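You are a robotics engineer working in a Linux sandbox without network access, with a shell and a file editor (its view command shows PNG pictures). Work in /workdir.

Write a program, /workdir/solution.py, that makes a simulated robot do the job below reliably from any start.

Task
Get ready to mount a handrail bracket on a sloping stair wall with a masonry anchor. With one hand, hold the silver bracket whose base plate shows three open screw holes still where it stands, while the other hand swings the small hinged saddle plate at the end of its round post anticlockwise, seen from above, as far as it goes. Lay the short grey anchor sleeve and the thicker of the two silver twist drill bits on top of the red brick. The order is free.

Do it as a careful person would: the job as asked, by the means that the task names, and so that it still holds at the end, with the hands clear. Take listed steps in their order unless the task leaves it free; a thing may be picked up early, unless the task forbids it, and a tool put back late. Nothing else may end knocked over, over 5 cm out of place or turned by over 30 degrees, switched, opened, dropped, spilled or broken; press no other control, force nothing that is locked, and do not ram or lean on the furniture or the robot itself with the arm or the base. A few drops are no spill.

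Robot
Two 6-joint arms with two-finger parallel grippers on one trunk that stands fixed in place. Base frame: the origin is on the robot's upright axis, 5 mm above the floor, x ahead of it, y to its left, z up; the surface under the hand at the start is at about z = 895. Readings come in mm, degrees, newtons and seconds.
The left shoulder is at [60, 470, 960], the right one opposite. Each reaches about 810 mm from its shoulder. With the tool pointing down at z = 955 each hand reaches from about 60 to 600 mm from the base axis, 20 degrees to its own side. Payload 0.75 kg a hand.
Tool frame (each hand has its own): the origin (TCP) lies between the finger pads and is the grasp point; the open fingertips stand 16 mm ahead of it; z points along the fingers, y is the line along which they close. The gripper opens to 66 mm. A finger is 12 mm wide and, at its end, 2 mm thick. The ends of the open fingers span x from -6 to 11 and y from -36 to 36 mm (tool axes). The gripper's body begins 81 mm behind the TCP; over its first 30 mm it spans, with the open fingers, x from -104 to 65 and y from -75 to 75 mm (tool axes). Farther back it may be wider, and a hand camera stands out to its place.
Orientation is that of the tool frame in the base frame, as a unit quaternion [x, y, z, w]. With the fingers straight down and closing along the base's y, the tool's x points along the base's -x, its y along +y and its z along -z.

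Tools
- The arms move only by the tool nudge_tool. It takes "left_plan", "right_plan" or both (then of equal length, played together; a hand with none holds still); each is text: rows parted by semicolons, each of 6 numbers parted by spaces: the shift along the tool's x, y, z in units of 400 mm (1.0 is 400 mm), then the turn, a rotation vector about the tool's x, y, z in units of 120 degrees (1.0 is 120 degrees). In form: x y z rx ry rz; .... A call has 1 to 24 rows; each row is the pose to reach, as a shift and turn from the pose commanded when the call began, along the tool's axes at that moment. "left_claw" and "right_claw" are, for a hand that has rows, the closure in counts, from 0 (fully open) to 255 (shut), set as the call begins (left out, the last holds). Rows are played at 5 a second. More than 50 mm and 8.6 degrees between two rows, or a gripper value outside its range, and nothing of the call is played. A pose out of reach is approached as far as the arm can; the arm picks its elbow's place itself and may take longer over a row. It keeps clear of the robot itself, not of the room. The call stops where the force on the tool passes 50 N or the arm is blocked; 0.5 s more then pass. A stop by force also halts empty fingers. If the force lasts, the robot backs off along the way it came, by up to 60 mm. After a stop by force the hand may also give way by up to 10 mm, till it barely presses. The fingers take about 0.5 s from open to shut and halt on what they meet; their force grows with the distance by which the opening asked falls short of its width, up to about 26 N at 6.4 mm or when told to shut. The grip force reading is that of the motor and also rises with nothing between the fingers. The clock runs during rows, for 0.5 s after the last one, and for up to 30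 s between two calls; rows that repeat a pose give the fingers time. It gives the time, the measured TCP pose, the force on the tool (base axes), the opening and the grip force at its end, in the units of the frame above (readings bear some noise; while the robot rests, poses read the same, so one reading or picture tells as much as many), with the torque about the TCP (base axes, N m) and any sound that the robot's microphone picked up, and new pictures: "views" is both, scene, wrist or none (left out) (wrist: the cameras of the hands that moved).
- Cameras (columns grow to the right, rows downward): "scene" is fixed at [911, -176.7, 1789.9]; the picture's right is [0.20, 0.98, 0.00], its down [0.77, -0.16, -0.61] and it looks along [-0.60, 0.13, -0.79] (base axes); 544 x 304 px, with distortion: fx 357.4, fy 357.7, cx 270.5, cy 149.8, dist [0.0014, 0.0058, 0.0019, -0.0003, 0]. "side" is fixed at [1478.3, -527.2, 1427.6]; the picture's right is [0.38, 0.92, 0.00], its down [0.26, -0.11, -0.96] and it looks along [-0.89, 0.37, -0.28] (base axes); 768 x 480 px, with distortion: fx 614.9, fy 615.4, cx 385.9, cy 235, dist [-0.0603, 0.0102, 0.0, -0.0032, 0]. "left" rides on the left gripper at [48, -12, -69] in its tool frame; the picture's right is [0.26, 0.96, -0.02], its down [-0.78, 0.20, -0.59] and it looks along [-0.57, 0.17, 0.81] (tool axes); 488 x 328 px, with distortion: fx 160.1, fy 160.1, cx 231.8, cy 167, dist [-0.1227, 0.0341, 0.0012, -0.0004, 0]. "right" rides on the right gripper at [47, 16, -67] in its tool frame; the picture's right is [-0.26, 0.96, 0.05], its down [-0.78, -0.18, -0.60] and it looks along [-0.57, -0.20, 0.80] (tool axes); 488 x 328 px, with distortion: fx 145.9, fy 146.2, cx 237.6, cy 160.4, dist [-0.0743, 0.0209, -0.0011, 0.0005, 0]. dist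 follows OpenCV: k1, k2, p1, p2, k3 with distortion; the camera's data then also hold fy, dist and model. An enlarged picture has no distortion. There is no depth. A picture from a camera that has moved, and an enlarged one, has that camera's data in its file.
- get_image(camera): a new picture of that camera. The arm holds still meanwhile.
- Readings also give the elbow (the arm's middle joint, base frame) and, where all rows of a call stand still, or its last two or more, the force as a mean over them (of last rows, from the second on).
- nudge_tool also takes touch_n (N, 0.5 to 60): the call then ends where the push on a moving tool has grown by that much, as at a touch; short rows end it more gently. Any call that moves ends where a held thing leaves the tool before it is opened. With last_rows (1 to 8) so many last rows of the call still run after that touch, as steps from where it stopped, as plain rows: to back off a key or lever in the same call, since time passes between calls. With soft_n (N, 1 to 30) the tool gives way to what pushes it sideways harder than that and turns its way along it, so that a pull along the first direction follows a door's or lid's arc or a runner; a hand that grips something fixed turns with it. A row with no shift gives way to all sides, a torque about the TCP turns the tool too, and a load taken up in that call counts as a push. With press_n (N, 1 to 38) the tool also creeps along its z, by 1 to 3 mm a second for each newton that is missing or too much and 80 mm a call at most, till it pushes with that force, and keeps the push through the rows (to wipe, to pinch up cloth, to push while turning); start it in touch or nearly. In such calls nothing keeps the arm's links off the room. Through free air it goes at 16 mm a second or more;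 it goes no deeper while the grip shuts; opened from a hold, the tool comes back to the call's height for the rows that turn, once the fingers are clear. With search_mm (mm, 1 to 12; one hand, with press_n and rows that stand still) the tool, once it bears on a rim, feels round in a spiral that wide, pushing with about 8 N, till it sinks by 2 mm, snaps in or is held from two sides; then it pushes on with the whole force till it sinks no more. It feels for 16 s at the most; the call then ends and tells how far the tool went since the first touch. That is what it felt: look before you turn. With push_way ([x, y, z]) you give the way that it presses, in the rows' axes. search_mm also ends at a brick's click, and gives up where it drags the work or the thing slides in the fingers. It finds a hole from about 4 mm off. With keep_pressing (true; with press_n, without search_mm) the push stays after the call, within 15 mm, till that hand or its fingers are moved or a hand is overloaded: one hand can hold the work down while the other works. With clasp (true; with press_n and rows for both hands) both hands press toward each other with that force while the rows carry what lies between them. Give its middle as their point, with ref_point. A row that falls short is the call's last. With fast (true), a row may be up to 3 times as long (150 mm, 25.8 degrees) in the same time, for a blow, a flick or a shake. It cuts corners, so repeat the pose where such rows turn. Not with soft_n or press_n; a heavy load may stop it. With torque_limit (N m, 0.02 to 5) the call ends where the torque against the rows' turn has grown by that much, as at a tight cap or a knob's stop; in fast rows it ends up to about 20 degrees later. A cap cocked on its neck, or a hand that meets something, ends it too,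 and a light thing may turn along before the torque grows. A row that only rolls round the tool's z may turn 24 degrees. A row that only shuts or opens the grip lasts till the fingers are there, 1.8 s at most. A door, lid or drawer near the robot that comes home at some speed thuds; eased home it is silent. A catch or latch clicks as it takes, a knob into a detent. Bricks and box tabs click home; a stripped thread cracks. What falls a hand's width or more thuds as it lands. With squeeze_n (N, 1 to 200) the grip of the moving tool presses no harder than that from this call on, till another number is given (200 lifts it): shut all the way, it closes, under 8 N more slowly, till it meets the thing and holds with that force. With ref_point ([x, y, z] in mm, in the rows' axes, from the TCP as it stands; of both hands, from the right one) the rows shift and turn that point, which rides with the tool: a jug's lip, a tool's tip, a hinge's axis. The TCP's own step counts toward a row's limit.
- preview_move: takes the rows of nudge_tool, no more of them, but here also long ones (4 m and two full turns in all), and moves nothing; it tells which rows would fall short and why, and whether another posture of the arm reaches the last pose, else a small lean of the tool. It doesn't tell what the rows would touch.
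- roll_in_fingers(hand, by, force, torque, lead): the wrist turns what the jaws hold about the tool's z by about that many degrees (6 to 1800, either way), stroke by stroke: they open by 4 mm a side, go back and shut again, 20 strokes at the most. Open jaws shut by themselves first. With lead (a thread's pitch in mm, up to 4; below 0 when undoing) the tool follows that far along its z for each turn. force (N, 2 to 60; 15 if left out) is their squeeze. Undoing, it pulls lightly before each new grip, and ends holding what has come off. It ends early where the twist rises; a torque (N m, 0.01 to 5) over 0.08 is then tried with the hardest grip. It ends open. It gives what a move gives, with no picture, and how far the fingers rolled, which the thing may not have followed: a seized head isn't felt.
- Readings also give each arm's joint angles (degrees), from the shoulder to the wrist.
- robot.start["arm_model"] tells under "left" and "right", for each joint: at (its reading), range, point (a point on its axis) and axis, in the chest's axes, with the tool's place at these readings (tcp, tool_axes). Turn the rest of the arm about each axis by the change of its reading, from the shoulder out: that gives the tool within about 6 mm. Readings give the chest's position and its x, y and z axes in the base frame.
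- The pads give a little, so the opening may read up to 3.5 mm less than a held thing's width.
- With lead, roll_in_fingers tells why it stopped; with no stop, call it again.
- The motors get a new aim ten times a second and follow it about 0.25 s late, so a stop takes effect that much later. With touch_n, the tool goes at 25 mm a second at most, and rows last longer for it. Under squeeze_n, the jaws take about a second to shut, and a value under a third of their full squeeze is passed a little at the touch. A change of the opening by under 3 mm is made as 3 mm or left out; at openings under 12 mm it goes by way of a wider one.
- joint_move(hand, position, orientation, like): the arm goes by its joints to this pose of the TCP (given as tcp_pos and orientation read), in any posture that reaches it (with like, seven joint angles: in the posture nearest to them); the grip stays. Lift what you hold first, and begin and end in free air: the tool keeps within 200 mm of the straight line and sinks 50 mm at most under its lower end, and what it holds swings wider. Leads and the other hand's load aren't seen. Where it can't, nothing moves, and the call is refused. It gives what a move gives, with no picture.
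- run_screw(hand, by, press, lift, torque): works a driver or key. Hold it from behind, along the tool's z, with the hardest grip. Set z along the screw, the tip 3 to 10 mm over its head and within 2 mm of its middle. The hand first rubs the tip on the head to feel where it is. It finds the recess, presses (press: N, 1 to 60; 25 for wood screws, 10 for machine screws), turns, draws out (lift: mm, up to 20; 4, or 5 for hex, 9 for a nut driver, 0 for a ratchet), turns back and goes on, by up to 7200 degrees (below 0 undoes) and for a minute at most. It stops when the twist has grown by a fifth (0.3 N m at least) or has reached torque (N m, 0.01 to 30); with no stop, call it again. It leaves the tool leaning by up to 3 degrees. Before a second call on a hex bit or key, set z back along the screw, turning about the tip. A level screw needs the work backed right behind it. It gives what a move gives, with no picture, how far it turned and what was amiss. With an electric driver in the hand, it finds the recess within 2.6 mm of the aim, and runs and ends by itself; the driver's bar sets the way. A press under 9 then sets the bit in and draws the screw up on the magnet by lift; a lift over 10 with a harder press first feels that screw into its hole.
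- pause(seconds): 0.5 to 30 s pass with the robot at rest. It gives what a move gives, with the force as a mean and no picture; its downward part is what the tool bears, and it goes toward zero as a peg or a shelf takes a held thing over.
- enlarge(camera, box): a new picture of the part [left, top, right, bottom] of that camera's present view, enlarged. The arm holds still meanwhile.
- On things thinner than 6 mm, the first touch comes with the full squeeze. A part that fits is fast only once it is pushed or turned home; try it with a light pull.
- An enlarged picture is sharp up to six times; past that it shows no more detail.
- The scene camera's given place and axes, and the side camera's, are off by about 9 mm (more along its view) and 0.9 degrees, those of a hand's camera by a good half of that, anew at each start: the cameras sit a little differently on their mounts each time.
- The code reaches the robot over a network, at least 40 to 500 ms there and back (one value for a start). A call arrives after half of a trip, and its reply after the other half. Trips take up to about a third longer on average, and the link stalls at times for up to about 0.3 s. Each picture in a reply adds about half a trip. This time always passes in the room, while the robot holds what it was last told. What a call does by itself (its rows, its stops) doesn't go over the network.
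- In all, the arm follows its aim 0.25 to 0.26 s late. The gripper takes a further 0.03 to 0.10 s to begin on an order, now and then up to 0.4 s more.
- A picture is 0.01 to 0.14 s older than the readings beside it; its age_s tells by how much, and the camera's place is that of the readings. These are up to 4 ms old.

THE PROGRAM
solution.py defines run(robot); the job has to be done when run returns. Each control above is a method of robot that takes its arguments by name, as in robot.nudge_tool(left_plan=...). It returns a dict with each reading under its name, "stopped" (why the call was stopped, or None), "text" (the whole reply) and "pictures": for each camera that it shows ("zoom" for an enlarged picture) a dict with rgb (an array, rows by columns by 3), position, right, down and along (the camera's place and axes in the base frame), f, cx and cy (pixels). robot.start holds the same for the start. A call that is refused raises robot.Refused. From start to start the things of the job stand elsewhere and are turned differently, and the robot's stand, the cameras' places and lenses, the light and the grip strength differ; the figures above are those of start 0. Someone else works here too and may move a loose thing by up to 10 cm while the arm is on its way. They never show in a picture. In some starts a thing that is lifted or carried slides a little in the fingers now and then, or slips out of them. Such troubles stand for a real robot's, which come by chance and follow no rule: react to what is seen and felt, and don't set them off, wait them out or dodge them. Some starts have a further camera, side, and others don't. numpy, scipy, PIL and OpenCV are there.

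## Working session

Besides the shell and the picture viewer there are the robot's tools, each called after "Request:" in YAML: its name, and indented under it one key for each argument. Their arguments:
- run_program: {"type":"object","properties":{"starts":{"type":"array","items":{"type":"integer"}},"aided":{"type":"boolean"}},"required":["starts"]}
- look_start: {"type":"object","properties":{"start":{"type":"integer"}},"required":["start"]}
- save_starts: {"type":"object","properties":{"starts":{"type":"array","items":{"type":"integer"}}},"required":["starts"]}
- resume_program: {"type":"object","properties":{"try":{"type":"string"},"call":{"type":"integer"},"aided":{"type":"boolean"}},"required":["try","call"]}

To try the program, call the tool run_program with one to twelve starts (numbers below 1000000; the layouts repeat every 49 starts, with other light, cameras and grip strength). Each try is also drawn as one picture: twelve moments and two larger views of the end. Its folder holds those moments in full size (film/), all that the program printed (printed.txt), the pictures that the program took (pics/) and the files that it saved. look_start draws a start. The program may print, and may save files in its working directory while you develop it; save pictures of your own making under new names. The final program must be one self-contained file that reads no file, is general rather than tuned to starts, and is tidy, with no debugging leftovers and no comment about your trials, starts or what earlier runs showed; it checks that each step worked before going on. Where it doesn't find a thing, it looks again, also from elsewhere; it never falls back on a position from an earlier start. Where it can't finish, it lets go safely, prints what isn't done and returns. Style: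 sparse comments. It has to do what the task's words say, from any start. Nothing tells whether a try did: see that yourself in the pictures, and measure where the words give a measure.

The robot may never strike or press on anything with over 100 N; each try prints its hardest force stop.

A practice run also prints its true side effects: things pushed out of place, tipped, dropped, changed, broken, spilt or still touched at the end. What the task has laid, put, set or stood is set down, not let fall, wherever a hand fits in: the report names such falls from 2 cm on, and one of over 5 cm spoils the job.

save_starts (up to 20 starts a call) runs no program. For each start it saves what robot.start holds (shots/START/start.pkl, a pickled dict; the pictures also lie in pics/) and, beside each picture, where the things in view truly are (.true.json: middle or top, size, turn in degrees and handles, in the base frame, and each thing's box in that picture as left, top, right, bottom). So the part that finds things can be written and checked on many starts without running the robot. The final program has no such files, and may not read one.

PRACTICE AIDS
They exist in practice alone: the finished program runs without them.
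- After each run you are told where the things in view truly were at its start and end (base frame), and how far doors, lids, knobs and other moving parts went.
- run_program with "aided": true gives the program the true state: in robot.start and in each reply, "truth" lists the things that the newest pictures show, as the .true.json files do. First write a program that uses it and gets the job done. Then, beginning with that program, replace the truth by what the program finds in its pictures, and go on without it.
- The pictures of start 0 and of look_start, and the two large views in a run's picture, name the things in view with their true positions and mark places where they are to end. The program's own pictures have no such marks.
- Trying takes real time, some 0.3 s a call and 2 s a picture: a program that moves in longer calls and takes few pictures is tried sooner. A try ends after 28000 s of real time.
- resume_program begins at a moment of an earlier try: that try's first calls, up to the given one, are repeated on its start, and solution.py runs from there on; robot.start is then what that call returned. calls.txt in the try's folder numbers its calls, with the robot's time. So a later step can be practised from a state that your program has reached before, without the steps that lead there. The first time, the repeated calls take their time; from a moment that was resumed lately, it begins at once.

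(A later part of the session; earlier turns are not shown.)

Request:
run_program:
  starts: [158,171,180,181,182,183]
  aided: true

```text
start 158: the program ran to its end; ended at 344 s after 313 calls; force stops 0; side effects: none; picture: runs/043_start158/film.png
truly, at the start (base frame, mm): bare handrail bracket middle [379.0, 182.0, 937.0], turned -117.0 degrees; bracket saddle middle [438.0, 152.0, 966.0], turned to 0.0 degrees (shut -40.0, open 40.0); lead anchor middle [527.0, 300.0, 905.0], turned -115.0 degrees; brick middle [674.0, 281.0, 933.0], turned 102.0 degrees; thick masonry bit middle [556.0, 274.0, 904.0], turned -31.0 degrees; drill speed slider middle [521.0, -364.0, 1144.0], slid to 0.0 (shut 0.0, open 12.0); hammer drill middle [526.0, -358.0, 1041.0], turned 140.0 degrees; drill direction switch middle [535.0, -347.0, 1081.0], slid to -0.0 (shut -5.0, open 5.0); drill trigger middle [547.0, -332.0, 1063.0], slid to -0.0 (shut 0.0, open 8.0); drill mode collar middle [562.0, -314.0, 1110.0], turned to 45.0 degrees (shut 0.0, open 90.0); safety goggles middle [493.0, -548.0, 938.0], turned 106.0 degrees; drill chuck middle [583.0, -289.0, 1110.0], turned to 0.0 degrees (shut 0.0, open 150.0); pointed pan-head screw middle [521.0, 345.0, 905.0], turned 26.0 degrees; battery pack middle [540.0, -341.0, 925.0], turned 140.0 degrees; pack release button middle [578.0, -296.0, 920.0], turned to -0.0 degrees (shut 0.0, open 12.0); machine screw middle [605.0, 117.0, 904.0], turned 84.0 degrees
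truly, at the end (base frame, mm): bare handrail bracket middle [379.0, 184.0, 937.0], turned -117.0 degrees; bracket saddle middle [439.0, 158.0, 966.0], turned to 40.0 degrees (shut -40.0, open 40.0); lead anchor middle [681.0, 263.0, 970.0], turned -107.0 degrees; brick middle [674.0, 280.0, 933.0], turned 102.0 degrees; thick masonry bit middle [672.0, 310.0, 969.0], turned -108.0 degrees; drill speed slider middle [521.0, -364.0, 1144.0], slid to 0.0 (shut 0.0, open 12.0); hammer drill middle [526.0, -358.0, 1041.0], turned 140.0 degrees; drill direction switch middle [535.0, -347.0, 1081.0], slid to -0.0 (shut -5.0, open 5.0); drill mode collar middle [562.0, -314.0, 1110.0], turned to 45.0 degrees (shut 0.0, open 90.0); drill trigger middle [547.0, -332.0, 1063.0], slid to -0.0 (shut 0.0, open 8.0); drill chuck middle [583.0, -289.0, 1110.0], turned to 0.0 degrees (shut 0.0, open 150.0); battery pack middle [540.0, -341.0, 925.0], turned 140.0 degrees; pointed pan-head screw middle [521.0, 345.0, 905.0], turned 26.0 degrees; safety goggles middle [493.0, -548.0, 938.0], turned 106.0 degrees; pack release button middle [578.0, -296.0, 920.0], turned to -0.0 degrees (shut 0.0, open 12.0)
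truly, parts that move: bracket saddle turns from -40 (shut) to 40 (open) degrees: 0 at the start, 0 to 40 on the way, 40 at the end; drill speed slider slides from 0 (shut) to 12 (open) mm: 0 at the start, 0 to 0 on the way, 0 at the end; drill direction switch slides from -5 (shut) to 5 (open) mm: -0 at the start, -0 to -0 on the way, -0 at the end; drill trigger slides from 0 (shut) to 8 (open) mm: -0 at the start, -0 to -0 on the way, -0 at the end; drill mode collar turns from 0 (shut) to 90 (open) degrees: 45 at the start, 45 to 45 on the way, 45 at the end; drill chuck turns from 0 (shut) to 150 (open) degrees: 0 at the start, 0 to 0 on the way, 0 at the end; pack release button turns from 0 (shut) to 12 (open) degrees: -0 at the start, -0 to -0 on the way, -0 at the end

start 171: the program ran to its end; ended at 276 s after 277 calls; force stops 0; side effects: none; picture: runs/043_start171/film.png
truly, at the start (base frame, mm): bare handrail bracket middle [367.0, 56.0, 930.0], turned -117.0 degrees; bracket saddle middle [426.0, 26.0, 959.0], turned to 0.0 degrees (shut -40.0, open 40.0); lead anchor middle [480.0, 177.0, 898.0], turned -113.0 degrees; brick middle [615.0, 165.0, 926.0], turned -84.0 degrees; thick masonry bit middle [510.0, 152.0, 897.0], turned -29.0 degrees; pointed pan-head screw middle [472.0, 222.0, 897.0], turned 29.0 degrees; machine screw middle [560.0, -26.0, 897.0], turned 68.0 degrees; machine screw middle [566.0, -2.0, 897.0], turned 86.0 degrees; concrete screw middle [566.0, -129.0, 898.0], turned -67.0 degrees; concrete screw middle [568.0, -138.0, 898.0], turned -63.0 degrees; concrete screw middle [567.0, -147.0, 898.0], turned -59.0 degrees; thin masonry bit middle [577.0, -249.0, 896.0], turned -59.0 degrees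; drill chuck middle [561.0, -380.0, 1103.0], turned to 0.0 degrees (shut 0.0, open 150.0); drill mode collar middle [546.0, -410.0, 1103.0], turned to 45.0 degrees (shut 0.0, open 90.0); bracket cover plate middle [676.0, -115.0, 897.0], turned 10.0 degrees
truly, at the end (base frame, mm): bare handrail bracket middle [365.0, 56.0, 930.0], turned -115.0 degrees; bracket saddle middle [426.0, 31.0, 959.0], turned to 40.0 degrees (shut -40.0, open 40.0); lead anchor middle [608.0, 150.0, 963.0], turned -128.0 degrees; brick middle [613.0, 166.0, 926.0], turned -83.0 degrees; thick masonry bit middle [608.0, 204.0, 962.0], turned -129.0 degrees; drill speed slider middle [516.0, -467.0, 1136.0], slid to 0.0 (shut 0.0, open 12.0); drill mode collar middle [546.0, -410.0, 1103.0], turned to 45.0 degrees (shut 0.0, open 90.0); hammer drill middle [520.0, -461.0, 1034.0], turned 153.0 degrees; drill chuck middle [561.0, -380.0, 1103.0], turned to 0.0 degrees (shut 0.0, open 150.0); drill trigger middle [535.0, -431.0, 1056.0], slid to -0.0 (shut 0.0, open 8.0); pointed pan-head screw middle [472.0, 222.0, 897.0], turned 29.0 degrees; battery pack middle [530.0, -441.0, 918.0], turned 153.0 degrees; pack release button middle [557.0, -389.0, 913.0], turned to -0.0 degrees (shut 0.0, open 12.0)
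truly, parts that move: bracket saddle turns from -40 (shut) to 40 (open) degrees: 0 at the start, 0 to 40 on the way, 40 at the end; drill chuck turns from 0 (shut) to 150 (open) degrees: 0 at the start, 0 to 0 on the way, 0 at the end; drill mode collar turns from 0 (shut) to 90 (open) degrees: 45 at the start, 45 to 45 on the way, 45 at the end; drill speed slider slides from 0 (shut) to 12 (open) mm: 0 at the start, 0 to 0 on the way, 0 at the end; drill trigger slides from 0 (shut) to 8 (open) mm: -0 at the start, -0 to -0 on the way, -0 at the end; pack release button turns from 0 (shut) to 12 (open) degrees: -0 at the start, -0 to -0 on the way, -0 at the end

start 180: the program ran to its end; ended at 358 s after 252 calls; force stops 0; side effects: none; picture: runs/043_start180/film.png
truly, at the start (base frame, mm): bare handrail bracket middle [367.0, 124.0, 936.0], turned -128.0 degrees; bracket saddle middle [419.0, 82.0, 965.0], turned to -0.0 degrees (shut -40.0, open 40.0); lead anchor middle [513.0, 251.0, 903.0], turned -122.0 degrees; brick middle [653.0, 241.0, 931.0], turned 72.0 degrees; thick masonry bit middle [539.0, 222.0, 903.0], turned -38.0 degrees; drill speed slider middle [437.0, -383.0, 1142.0], slid to 0.0 (shut 0.0, open 12.0); hammer drill middle [442.0, -389.0, 1039.0], turned 43.0 degrees; drill direction switch middle [452.0, -400.0, 1079.0], slid to -0.0 (shut -5.0, open 5.0); drill mode collar middle [481.0, -431.0, 1109.0], turned to 45.0 degrees (shut 0.0, open 90.0); drill trigger middle [465.0, -413.0, 1061.0], slid to -0.0 (shut 0.0, open 8.0); drill chuck middle [503.0, -455.0, 1109.0], turned to 0.0 degrees (shut 0.0, open 150.0); safety goggles middle [374.0, -586.0, 933.0], turned 99.0 degrees; battery pack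 middle [457.0, -405.0, 924.0], turned 43.0 degrees; pack release button middle [497.0, -448.0, 918.0], turned to -0.0 degrees (shut 0.0, open 12.0); pointed pan-head screw middle [513.0, 297.0, 903.0], turned 19.0 degrees; covered handrail bracket middle [610.0, -584.0, 936.0], turned -166.0 degrees
truly, at the end (base frame, mm): bare handrail bracket middle [367.0, 123.0, 936.0], turned -127.0 degrees; bracket saddle middle [421.0, 87.0, 965.0], turned to 39.2 degrees (shut -40.0, open 40.0); lead anchor middle [665.0, 269.0, 969.0], turned -122.0 degrees; brick middle [653.0, 242.0, 931.0], turned 72.0 degrees; thick masonry bit middle [642.0, 214.0, 968.0], turned -138.0 degrees; drill speed slider middle [437.0, -383.0, 1142.0], slid to 0.0 (shut 0.0, open 12.0); hammer drill middle [442.0, -389.0, 1039.0], turned 43.0 degrees; drill direction switch middle [452.0, -400.0, 1079.0], slid to -0.0 (shut -5.0, open 5.0); drill mode collar middle [481.0, -431.0, 1109.0], turned to 45.0 degrees (shut 0.0, open 90.0); drill trigger middle [465.0, -413.0, 1061.0], slid to -0.0 (shut 0.0, open 8.0); drill chuck middle [503.0, -455.0, 1109.0], turned to 0.0 degrees (shut 0.0, open 150.0); battery pack middle [457.0, -405.0, 924.0], turned 43.0 degrees; pack release button middle [497.0, -448.0, 918.0], turned to -0.0 degrees (shut 0.0, open 12.0); safety goggles middle [374.0, -586.0, 933.0], turned 99.0 degrees; pointed pan-head screw middle [514.0, 298.0, 903.0], turned 20.0 degrees; thin masonry bit middle [536.0, -185.0, 901.0], turned -69.0 degrees
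truly, parts that move: bracket saddle turns from -40 (shut) to 40 (open) degrees: -0 at the start, -0 to 39.2 on the way, 39.2 at the end; drill speed slider slides from 0 (shut) to 12 (open) mm: 0 at the start, 0 to 0 on the way, 0 at the end; drill direction switch slides from -5 (shut) to 5 (open) mm: -0 at the start, -0 to -0 on the way, -0 at the end; drill mode collar turns from 0 (shut) to 90 (open) degrees: 45 at the start, 45 to 45 on the way, 45 at the end; drill trigger slides from 0 (shut) to 8 (open) mm: -0 at the start, -0 to -0 on the way, -0 at the end; drill chuck turns from 0 (shut) to 150 (open) degrees: 0 at the start, 0 to 0 on the way, 0 at the end; pack release button turns from 0 (shut) to 12 (open) degrees: -0 at the start, -0 to -0 on the way, -0 at the end

start 181: the program ran to its end; ended at 461 s after 326 calls; force stops 0; side effects: none; picture: runs/043_start181/film.png
truly, at the start (base frame, mm): bare handrail bracket middle [374.0, 144.0, 930.0], turned -132.0 degrees; bracket saddle middle [424.0, 100.0, 959.0], turned to -0.0 degrees (shut -40.0, open 40.0); lead anchor middle [468.0, 210.0, 898.0], turned -111.0 degrees; brick middle [610.0, 235.0, 925.0], turned -86.0 degrees; thick masonry bit middle [498.0, 186.0, 897.0], turned -27.0 degrees; drill speed slider middle [498.0, -434.0, 1136.0], slid to 0.0 (shut 0.0, open 12.0); hammer drill middle [505.0, -431.0, 1034.0], turned 112.0 degrees; drill direction switch middle [519.0, -426.0, 1073.0], slid to -0.0 (shut -5.0, open 5.0); drill trigger middle [536.0, -419.0, 1055.0], slid to -0.0 (shut 0.0, open 8.0); drill mode collar middle [558.0, -410.0, 1103.0], turned to 45.0 degrees (shut 0.0, open 90.0); pointed pan-head screw middle [459.0, 255.0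, 897.0], turned 30.0 degrees; drill chuck middle [588.0, -397.0, 1103.0], turned to 0.0 degrees (shut 0.0, open 150.0); battery pack middle [526.0, -423.0, 918.0], turned 112.0 degrees; safety goggles middle [494.0, -638.0, 925.0], turned 110.0 degrees; pack release button middle [580.0, -401.0, 912.0], turned to -0.0 degrees (shut 0.0, open 12.0); machine screw middle [558.0, 33.0, 897.0], turned 88.0 degrees
truly, at the end (base frame, mm): bare handrail bracket middle [372.0, 145.0, 930.0], turned -131.0 degrees; bracket saddle middle [424.0, 105.0, 959.0], turned to 40.0 degrees (shut -40.0, open 40.0); lead anchor middle [619.0, 194.0, 963.0], turned 125.0 degrees; brick middle [607.0, 239.0, 925.0], turned -86.0 degrees; thick masonry bit middle [606.0, 260.0, 962.0], turned 138.0 degrees; drill speed slider middle [498.0, -434.0, 1136.0], slid to 0.0 (shut 0.0, open 12.0); hammer drill middle [505.0, -431.0, 1034.0], turned 112.0 degrees; drill direction switch middle [519.0, -426.0, 1073.0], slid to -0.0 (shut -5.0, open 5.0); drill mode collar middle [558.0, -410.0, 1103.0], turned to 45.0 degrees (shut 0.0, open 90.0); drill trigger middle [536.0, -419.0, 1055.0], slid to -0.0 (shut 0.0, open 8.0); drill chuck middle [588.0, -397.0, 1103.0], turned to 0.0 degrees (shut 0.0, open 150.0); pointed pan-head screw middle [459.0, 255.0, 897.0], turned 30.0 degrees; battery pack middle [526.0, -423.0, 918.0], turned 112.0 degrees
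truly, parts that move: bracket saddle turns from -40 (shut) to 40 (open) degrees: -0 at the start, -0 to 40 on the way, 40 at the end; drill speed slider slides from 0 (shut) to 12 (open) mm: 0 at the start, 0 to 0 on the way, 0 at the end; drill direction switch slides from -5 (shut) to 5 (open) mm: -0 at the start, -0 to -0 on the way, -0 at the end; drill trigger slides from 0 (shut) to 8 (open) mm: -0 at the start, -0 to -0 on the way, -0 at the end; drill mode collar turns from 0 (shut) to 90 (open) degrees: 45 at the start, 45 to 45 on the way, 45 at the end; drill chuck turns from 0 (shut) to 150 (open) degrees: 0 at the start, 0 to 0 on the way, 0 at the end; pack release button turns from 0 (shut) to 12 (open) degrees: -0 at the start, -0 to -0 on the way, -0 at the end

start 182: the program ran to its end; ended at 308 s after 252 calls; force stops 0; side effects: none; picture: runs/043_start182/film.png
truly, at the start (base frame, mm): bare handrail bracket middle [369.0, 146.0, 933.0], turned -124.0 degrees; bracket saddle middle [424.0, 108.0, 962.0], turned to -0.0 degrees (shut -40.0, open 40.0); lead anchor middle [452.0, 230.0, 901.0], turned -115.0 degrees; brick middle [608.0, 233.0, 929.0], turned 105.0 degrees; thick masonry bit middle [481.0, 204.0, 900.0], turned -31.0 degrees; drill speed slider middle [448.0, -413.0, 1139.0], slid to 0.0 (shut 0.0, open 12.0); hammer drill middle [455.0, -416.0, 1037.0], turned 68.0 degrees; drill direction switch middle [469.0, -421.0, 1077.0], slid to -0.0 (shut -5.0, open 5.0); drill trigger middle [486.0, -428.0, 1059.0], slid to -0.0 (shut 0.0, open 8.0); drill mode collar middle [508.0, -437.0, 1106.0], turned to 45.0 degrees (shut 0.0, open 90.0); drill chuck middle [539.0, -449.0, 1106.0], turned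 to 0.0 degrees (shut 0.0, open 150.0); pointed pan-head screw middle [446.0, 276.0, 901.0], turned 26.0 degrees; battery pack middle [476.0, -424.0, 921.0], turned 68.0 degrees; safety goggles middle [418.0, -618.0, 933.0], turned 106.0 degrees; pack release button middle [530.0, -446.0, 916.0], turned to -0.0 degrees (shut 0.0, open 12.0); machine screw middle [530.0, 47.0, 900.0], turned 84.0 degrees
truly, at the end (base frame, mm): bare handrail bracket middle [368.0, 146.0, 933.0], turned -122.0 degrees; bracket saddle middle [425.0, 115.0, 962.0], turned to 40.0 degrees (shut -40.0, open 40.0); lead anchor middle [616.0, 211.0, 966.0], turned -120.0 degrees; brick middle [607.0, 234.0, 929.0], turned 106.0 degrees; thick masonry bit middle [598.0, 265.0, 965.0], turned 136.0 degrees; drill speed slider middle [448.0, -413.0, 1139.0], slid to 0.0 (shut 0.0, open 12.0); hammer drill middle [455.0, -416.0, 1037.0], turned 68.0 degrees; drill direction switch middle [469.0, -421.0, 1077.0], slid to -0.0 (shut -5.0, open 5.0); drill trigger middle [486.0, -428.0, 1059.0], slid to -0.0 (shut 0.0, open 8.0); drill mode collar middle [508.0, -437.0, 1106.0], turned to 45.0 degrees (shut 0.0, open 90.0); drill chuck middle [539.0, -449.0, 1106.0], turned to 0.0 degrees (shut 0.0, open 150.0); battery pack middle [476.0, -424.0, 921.0], turned 68.0 degrees; pointed pan-head screw middle [446.0, 277.0, 901.0], turned 28.0 degrees; pack release button middle [530.0, -446.0, 916.0], turned to -0.0 degrees (shut 0.0, open 12.0); thin masonry bit middle [529.0, -200.0, 899.0], turned -62.0 degrees; safety goggles middle [418.0, -618.0, 933.0], turned 106.0 degrees
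truly, parts that move: bracket saddle turns from -40 (shut) to 40 (open) degrees: -0 at the start, -0 to 40 on the way, 40 at the end; drill speed slider slides from 0 (shut) to 12 (open) mm: 0 at the start, 0 to 0 on the way, 0 at the end; drill direction switch slides from -5 (shut) to 5 (open) mm: -0 at the start, -0 to -0 on the way, -0 at the end; drill trigger slides from 0 (shut) to 8 (open) mm: -0 at the start, -0 to -0 on the way, -0 at the end; drill mode collar turns from 0 (shut) to 90 (open) degrees: 45 at the start, 45 to 45 on the way, 45 at the end; drill chuck turns from 0 (shut) to 150 (open) degrees: 0 at the start, 0 to 0 on the way, 0 at the end; pack release button turns from 0 (shut) to 12 (open) degrees: -0 at the start, -0 to -0 on the way, -0 at the end

start 183: the program ran to its end; ended at 208 s after 200 calls; force stops 0; side effects: none; picture: runs/043_start183/film.png
truly, at the start (base frame, mm): bare handrail bracket middle [382.0, 203.0, 932.0], turned -139.0 degrees; bracket saddle middle [425.0, 153.0, 961.0], turned to -0.0 degrees (shut -40.0, open 40.0); lead anchor middle [497.0, 291.0, 899.0], turned -118.0 degrees; brick middle [657.0, 283.0, 927.0], turned 92.0 degrees; thick masonry bit middle [525.0, 264.0, 899.0], turned -34.0 degrees; drill speed slider middle [472.0, -352.0, 1138.0], slid to 0.0 (shut 0.0, open 12.0); hammer drill middle [479.0, -350.0, 1035.0], turned 108.0 degrees; drill direction switch middle [494.0, -345.0, 1075.0], slid to -0.0 (shut -5.0, open 5.0); drill trigger middle [511.0, -340.0, 1057.0], slid to -0.0 (shut 0.0, open 8.0); drill mode collar middle [534.0, -332.0, 1105.0], turned to 45.0 degrees (shut 0.0, open 90.0); safety goggles middle [422.0, -553.0, 929.0], turned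 103.0 degrees; drill chuck middle [565.0, -321.0, 1105.0], turned to 0.0 degrees (shut 0.0, open 150.0); pointed pan-head screw middle [494.0, 337.0, 899.0], turned 23.0 degrees; battery pack middle [501.0, -343.0, 920.0], turned 108.0 degrees; pack release button middle [556.0, -324.0, 914.0], turned to -0.0 degrees (shut 0.0, open 12.0); machine screw middle [566.0, 105.0, 899.0], turned 81.0 degrees
truly, at the end (base frame, mm): bare handrail bracket middle [382.0, 203.0, 932.0], turned -139.0 degrees; bracket saddle middle [425.0, 153.0, 961.0], turned to -0.0 degrees (shut -40.0, open 40.0); lead anchor middle [657.0, 269.0, 964.0], turned -118.0 degrees; brick middle [655.0, 286.0, 927.0], turned 93.0 degrees; thick masonry bit middle [656.0, 330.0, 964.0], turned 124.0 degrees; drill speed slider middle [472.0, -352.0, 1138.0], slid to 0.0 (shut 0.0, open 12.0); hammer drill middle [479.0, -350.0, 1035.0], turned 108.0 degrees; drill direction switch middle [494.0, -345.0, 1075.0], slid to -0.0 (shut -5.0, open 5.0); drill mode collar middle [534.0, -332.0, 1105.0], turned to 45.0 degrees (shut 0.0, open 90.0); drill trigger middle [511.0, -340.0, 1057.0], slid to -0.0 (shut 0.0, open 8.0); drill chuck middle [565.0, -321.0, 1105.0], turned to 0.0 degrees (shut 0.0, open 150.0); battery pack middle [501.0, -343.0, 920.0], turned 108.0 degrees; pointed pan-head screw middle [494.0, 338.0, 899.0], turned 24.0 degrees; safety goggles middle [422.0, -553.0, 929.0], turned 103.0 degrees; pack release button middle [556.0, -324.0, 914.0], turned to -0.0 degrees (shut 0.0, open 12.0)
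truly, parts that move: bracket saddle turns from -40 (shut) to 40 (open) degrees: -0 at the start, -0 to -0 on the way, -0 at the end; drill speed slider slides from 0 (shut) to 12 (open) mm: 0 at the start, 0 to 0 on the way, 0 at the end; drill direction switch slides from -5 (shut) to 5 (open) mm: -0 at the start, -0 to -0 on the way, -0 at the end; drill trigger slides from 0 (shut) to 8 (open) mm: -0 at the start, -0 to -0 on the way, -0 at the end; drill mode collar turns from 0 (shut) to 90 (open) degrees: 45 at the start, 45 to 45 on the way, 45 at the end; drill chuck turns from 0 (shut) to 150 (open) degrees: 0 at the start, 0 to 0 on the way, 0 at the end; pack release button turns from 0 (shut) to 12 (open) degrees: -0 at the start, -0 to -0 on the way, -0 at the end
bracket: it is not within reach of both hands
bracket: it is not within reach of both hands
Not done: the saddle is not at its stop
```

```bash
cd /workdir && ls && wc -l p*.py && cat build.sh && cat dv.sh
```

```text
R.pkl
an.sh
an1.py
an2.py
bm.py
build.sh
cl.py
core.py
cv.py
dev.py
dev_truth.py
ds.py
dv.sh
ed.py
ev_a.pkl
ev_b.pkl
ev_c.pkl
feats.pkl
fing.py
fv.py
good_036.py
hp.py
inject.py
inject2.py
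jl.py
jq.py
jt.py
jw.py
kin.py
lg.py
mont.py
mv.py
on.py
only_rods.py
only_saddle.py
p1_geo.py
p2_old.txt
p2_see.py
p3_arm.py
p3_v20.txt
p4_edge.txt
p4_plan.py
p4_push.txt
p4_v24.txt
p4_v30.txt
p4_v31.txt
p4_v36.txt
p5_job.py
p5_push.txt
p5_v20.txt
p5_v24.txt
p5_v30.txt
pics
pk.py
rel.py
rl.py
rr.py
rs.py
runs
shape.pkl
shape.py
shots
sj.py
solution.py
st.py
start0
t1.py
t10.py
t11.py
t12.py
t13.py
t14.py
t15.py
t16.py
t17.py
t18.pkl
t18.py
t19.py
t2.py
t20.py
t21.py
t22.py
t23.py
t24.py
t25.py
t26.py
t27.py
t28.py
t29.py
t3.py
t30.py
t31.py
t32.py
t33.py
t34.py
t35.py
t36.py
t37.py
t38.py
t39.py
t4.py
t40.py
t41.py
t42.py
t5.py
t6.py
t7.py
t8.py
t9.py
tl.py
tq.py
tr.py
trace.py
v
x_depth.py
x_lean.py
  166 p1_geo.py
  567 p2_see.py
  321 p3_arm.py
  156 p4_plan.py
  366 p5_job.py
    9 pk.py
 1585 total
#!/bin/sh
cd /workdir
cat p1_geo.py p2_see.py p3_arm.py p4_plan.py p5_job.py > core.py
cat core.py "$@" > solution.py
python3 -c "import solution"
#!/bin/sh
# dv.sh 034 : compact dev logs
for d in runs/$1*; do echo "== $d"; cut -c1-90 $d/dev.txt | grep -E "${2:-.}" | sed 's/ [0-9.]*s$//; s/ a0\/0//; s/ill bit/bit/; s/bracket /br /' | tr -s ' ' | tr '\n' ';'; echo; done
```

```bash
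cd /workdir && cat p4_plan.py
```

```text
# Plans: hand poses in the frame of the thing that they work on

PADS = np.array([3.0, 0, 10.5])
RIM_OPENING = 28
POST_LOAD, RIM_LOAD = Load(7, 19, FULL_OPENING), Load(0.6, 8, 20)
OVERTURN = 9.0


def attitude(course, lean, tilt=0.0):
    """Fingers down and camera ahead, leant forward, tilted sideways and set on a course."""
    return about_z(course) @ turn(tilt * X) @ about_y(-lean) @ DOWN


def backed(pose, distance, rise=0.0):
    return pose.moved(rise * Z - distance * pose.axes[:, 2])


def crowding(gap, least, ample):
    return np.inf if gap < least else 2 * max(0.0, (ample - gap) / (ample - least)) ** 2


def lowest(pose):
    return pose(skin_of(HAND_BODY))[:, 2].min()


def cheapest(options, further):
    """The (cost, choice) option that is cheapest with its further cost added, which is slow to reckon."""
    lead = np.inf, None
    for cost, choice in sorted(options, key=lambda option: option[0]):
        if cost >= lead[0]:
            break
        lead = min(lead, (cost + further(choice), choice), key=lambda option: option[0])
    return lead


def chosen(options, further, excuse):
    _, choice = cheapest(options, further)
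    if choice is None:
        raise Hopeless(excuse)
    return choice


def holds(arm, bracket, hindrance):
    """Grips on the post, far enough ahead of the upright that no fingertip pries at it."""
    for facing, lean, tilt in product((1, -1), range(-12, 61, 12), range(-66, 67, 6)):
        spot = BRACKET.pivot * Z + (11 + 10 / np.cos(np.radians(lean)) + abs(tilt) / 20) * X
        hold = Pose.putting(PADS, spot, attitude(90 - 90 * facing, facing * lean, tilt))
        pose = bracket @ hold
        cost = 3 * arm.linkage.strain(backed(pose, 50, 45), backed(pose, 30, 20), pose)
        if cost < np.inf:
            cost += (min(facing * lean, 0) / 28) ** 2 + (tilt / 45) ** 2 + ((lean - 40) / 50) ** 2 + crowding(lowest(hold), 15, 50)
            yield cost + hindrance(pose, hand_solids(FULL_OPENING)), hold


@dataclass
class Twist:
    """A pinch on the faces of the saddle's rim. Shutting the jaws brings the saddle round to the first angle."""
    pinch: Pose
    first: float

    def at(self, angle, deeper=0.0):
        pose = BRACKET.saddle(angle) @ backed(self.pinch, -deeper)
        return Pose.putting(PADS, pose(PADS), about_z(max(self.first - angle, 0)) @ pose.axes)

    def sweep(self, count):
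        return [self.at(angle) for angle in np.linspace(self.first, BRACKET.stop + OVERTURN, count)]


def twists(arm, bracket, hindrance):
    """The fingers point at the post's axis and stop just short of the hinge."""
    for facing, lean, tilt, ahead in product((1, -1), range(-34, 55, 8), range(16, 41, 6), (0, 12, 24)):
        axes = attitude(90 * facing, lean, facing * tilt)
        y, z = -9.2 * unit(axes[1:, 2])
        twist = Twist(Pose.putting(TIP, BRACKET.rail + [-np.sqrt(21 ** 2 - z ** 2), y, z], axes), bracket.angle + ahead)
        poses = [bracket.pose @ pose for pose in twist.sweep(5)]
        cost = 3 * arm.linkage.strain(backed(poses[0], 45, 25), *poses, backed(poses[-1], 32, 10))
        if cost < np.inf and twist.first <= max(bracket.angle, BRACKET.stop):
            cost += ((tilt - 8 - 2.3 * z) / 8) ** 2 + ((lean - 20) / 50) ** 2 + ahead / 24 + crowding(lowest(twist.at(0)), 15, 50)
            cost += min(arm.linkage.strain(bracket.pose @ twist.at(BRACKET.stop + 24)), 2)
            yield cost + max(hindrance(pose, hand_solids(RIM_OPENING)) for pose in poses[::4]), twist


def plan_swing(arms, bracket, hindrance):
    """Holder, hold, turner and twist."""
    def between(choice):
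        _, hold, _, twist = choice
        cost = 0
        for pose in twist.sweep(2):
            cost += crowding(clearance(hold, HAND_BODY, pose, HAND_BODY), 15, 45)
            cost += crowding(clearance(hold, hand_solids(16), pose, hand_solids(RIM_OPENING)), 6, 16) if cost < np.inf else 0
        return cost

    options = [(a + b, (holder, hold, turner, twist)) for holder, turner in (arms, arms[::-1]) for (a, hold), (b, twist)
               in product(holds(holder, bracket.pose, hindrance), twists(turner, bracket, hindrance))]
    return chosen(options, between, 'it is not within reach of both hands')


@lru_cache(maxsize=None)
def pinch(course, lean, tilt):
    """The hand on a rod that lies along the course at the origin, its fingertips down on the surface."""
    axes = attitude(course, lean, tilt)
    return Pose.putting(TIP, 5 * abs(axes[2, 0]) * Z, axes)


@lru_cache(maxsize=None)
def layings(rod):
    """Places, courses and tilts on the brick, with their costs. From a hand that is tilted more, a rod rolls away."""
    options = []
    for x, y, course, tilt in product(range(-66, 67, 12), range(-27, 28, 9), range(0, 360, 15), range(-24, 25, 12)):
        span = rod.radius * np.abs(about_z(course)[:2, 0])
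        overhang, past_middle = max(0, *(np.abs([x, y]) + span - [92, 38])), max(0, span[0] + 4 - abs(x))
        cost = size([x / 40, y / 13, tilt / 18, overhang / 9, past_middle / 15]) ** 2
        options.append((cost, (np.array([x, y, BRICK.height]), course, tilt)))
    return options


def plan_laying(arm, rod, lean, brick, hindrance, taken):
    """The cost of laying a rod on the brick, clear of the rods on it, and the hand's pose for that."""
    def hand_at(spot, course, tilt):
        return pinch(course, lean, tilt).moved(spot)

    def further(choice):
        (spot, course, _), hand = choice, hand_at(*choice)
        cost = 3 * arm.linkage.strain((brick @ hand).moved(20 * Z))
        for other in taken if cost < np.inf else ():
            cost += 4 * crowding(clearance(Pose(spot, about_z(course)), rod.solids, *other), 3, 33)
            cost += crowding(clearance(hand, fingers(18), *other), 5, 18)
        return cost + hindrance(brick @ hand, HAND_BODY) if cost < np.inf else cost

    cost, choice = cheapest(layings(rod), further)
    return cost, choice and hand_at(*choice)


def plan_pick(arms, rod, place, brick, hindrance, taken):
    """Arm, pinch and the lean for the laying, which is best near that of the pinch, so that the rod comes down level."""
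    @lru_cache(maxsize=None)
    def laying(arm, lean):
        return plan_laying(arm, rod, lean, brick, hindrance, taken)[0]

    def sequel(arm, lean):
        leans = [(((later - lean) / 18) ** 2, later) for later in range(-42, 55, 6) if abs(later - lean) < 45]
        return cheapest(leans, lambda later: laying(arm, later))

    def further(choice):
        arm, hand, lean = choice
        return hindrance(place @ hand, hand_solids(rod.width + 10)) + sequel(arm, lean)[0]

    options = []
    for arm, course, lean, tilt in product(arms, (0, 180), range(-36, 37, 6), range(-25, 26, 5)):
        hand = pinch(course, lean, tilt)
        cost = 3 * arm.linkage.strain(backed(place @ hand, 0, 36), place @ hand)
        options.append((cost + ((lean - 10) / 30) ** 2 + (tilt / 6) ** 2 + crowding(lowest(hand), 14, 30), (arm, hand, lean)))
    arm, hand, lean = chosen(options, further, f'no hand can take the {rod.name} to the brick')
    return arm, hand, sequel(arm, lean)[1]
```

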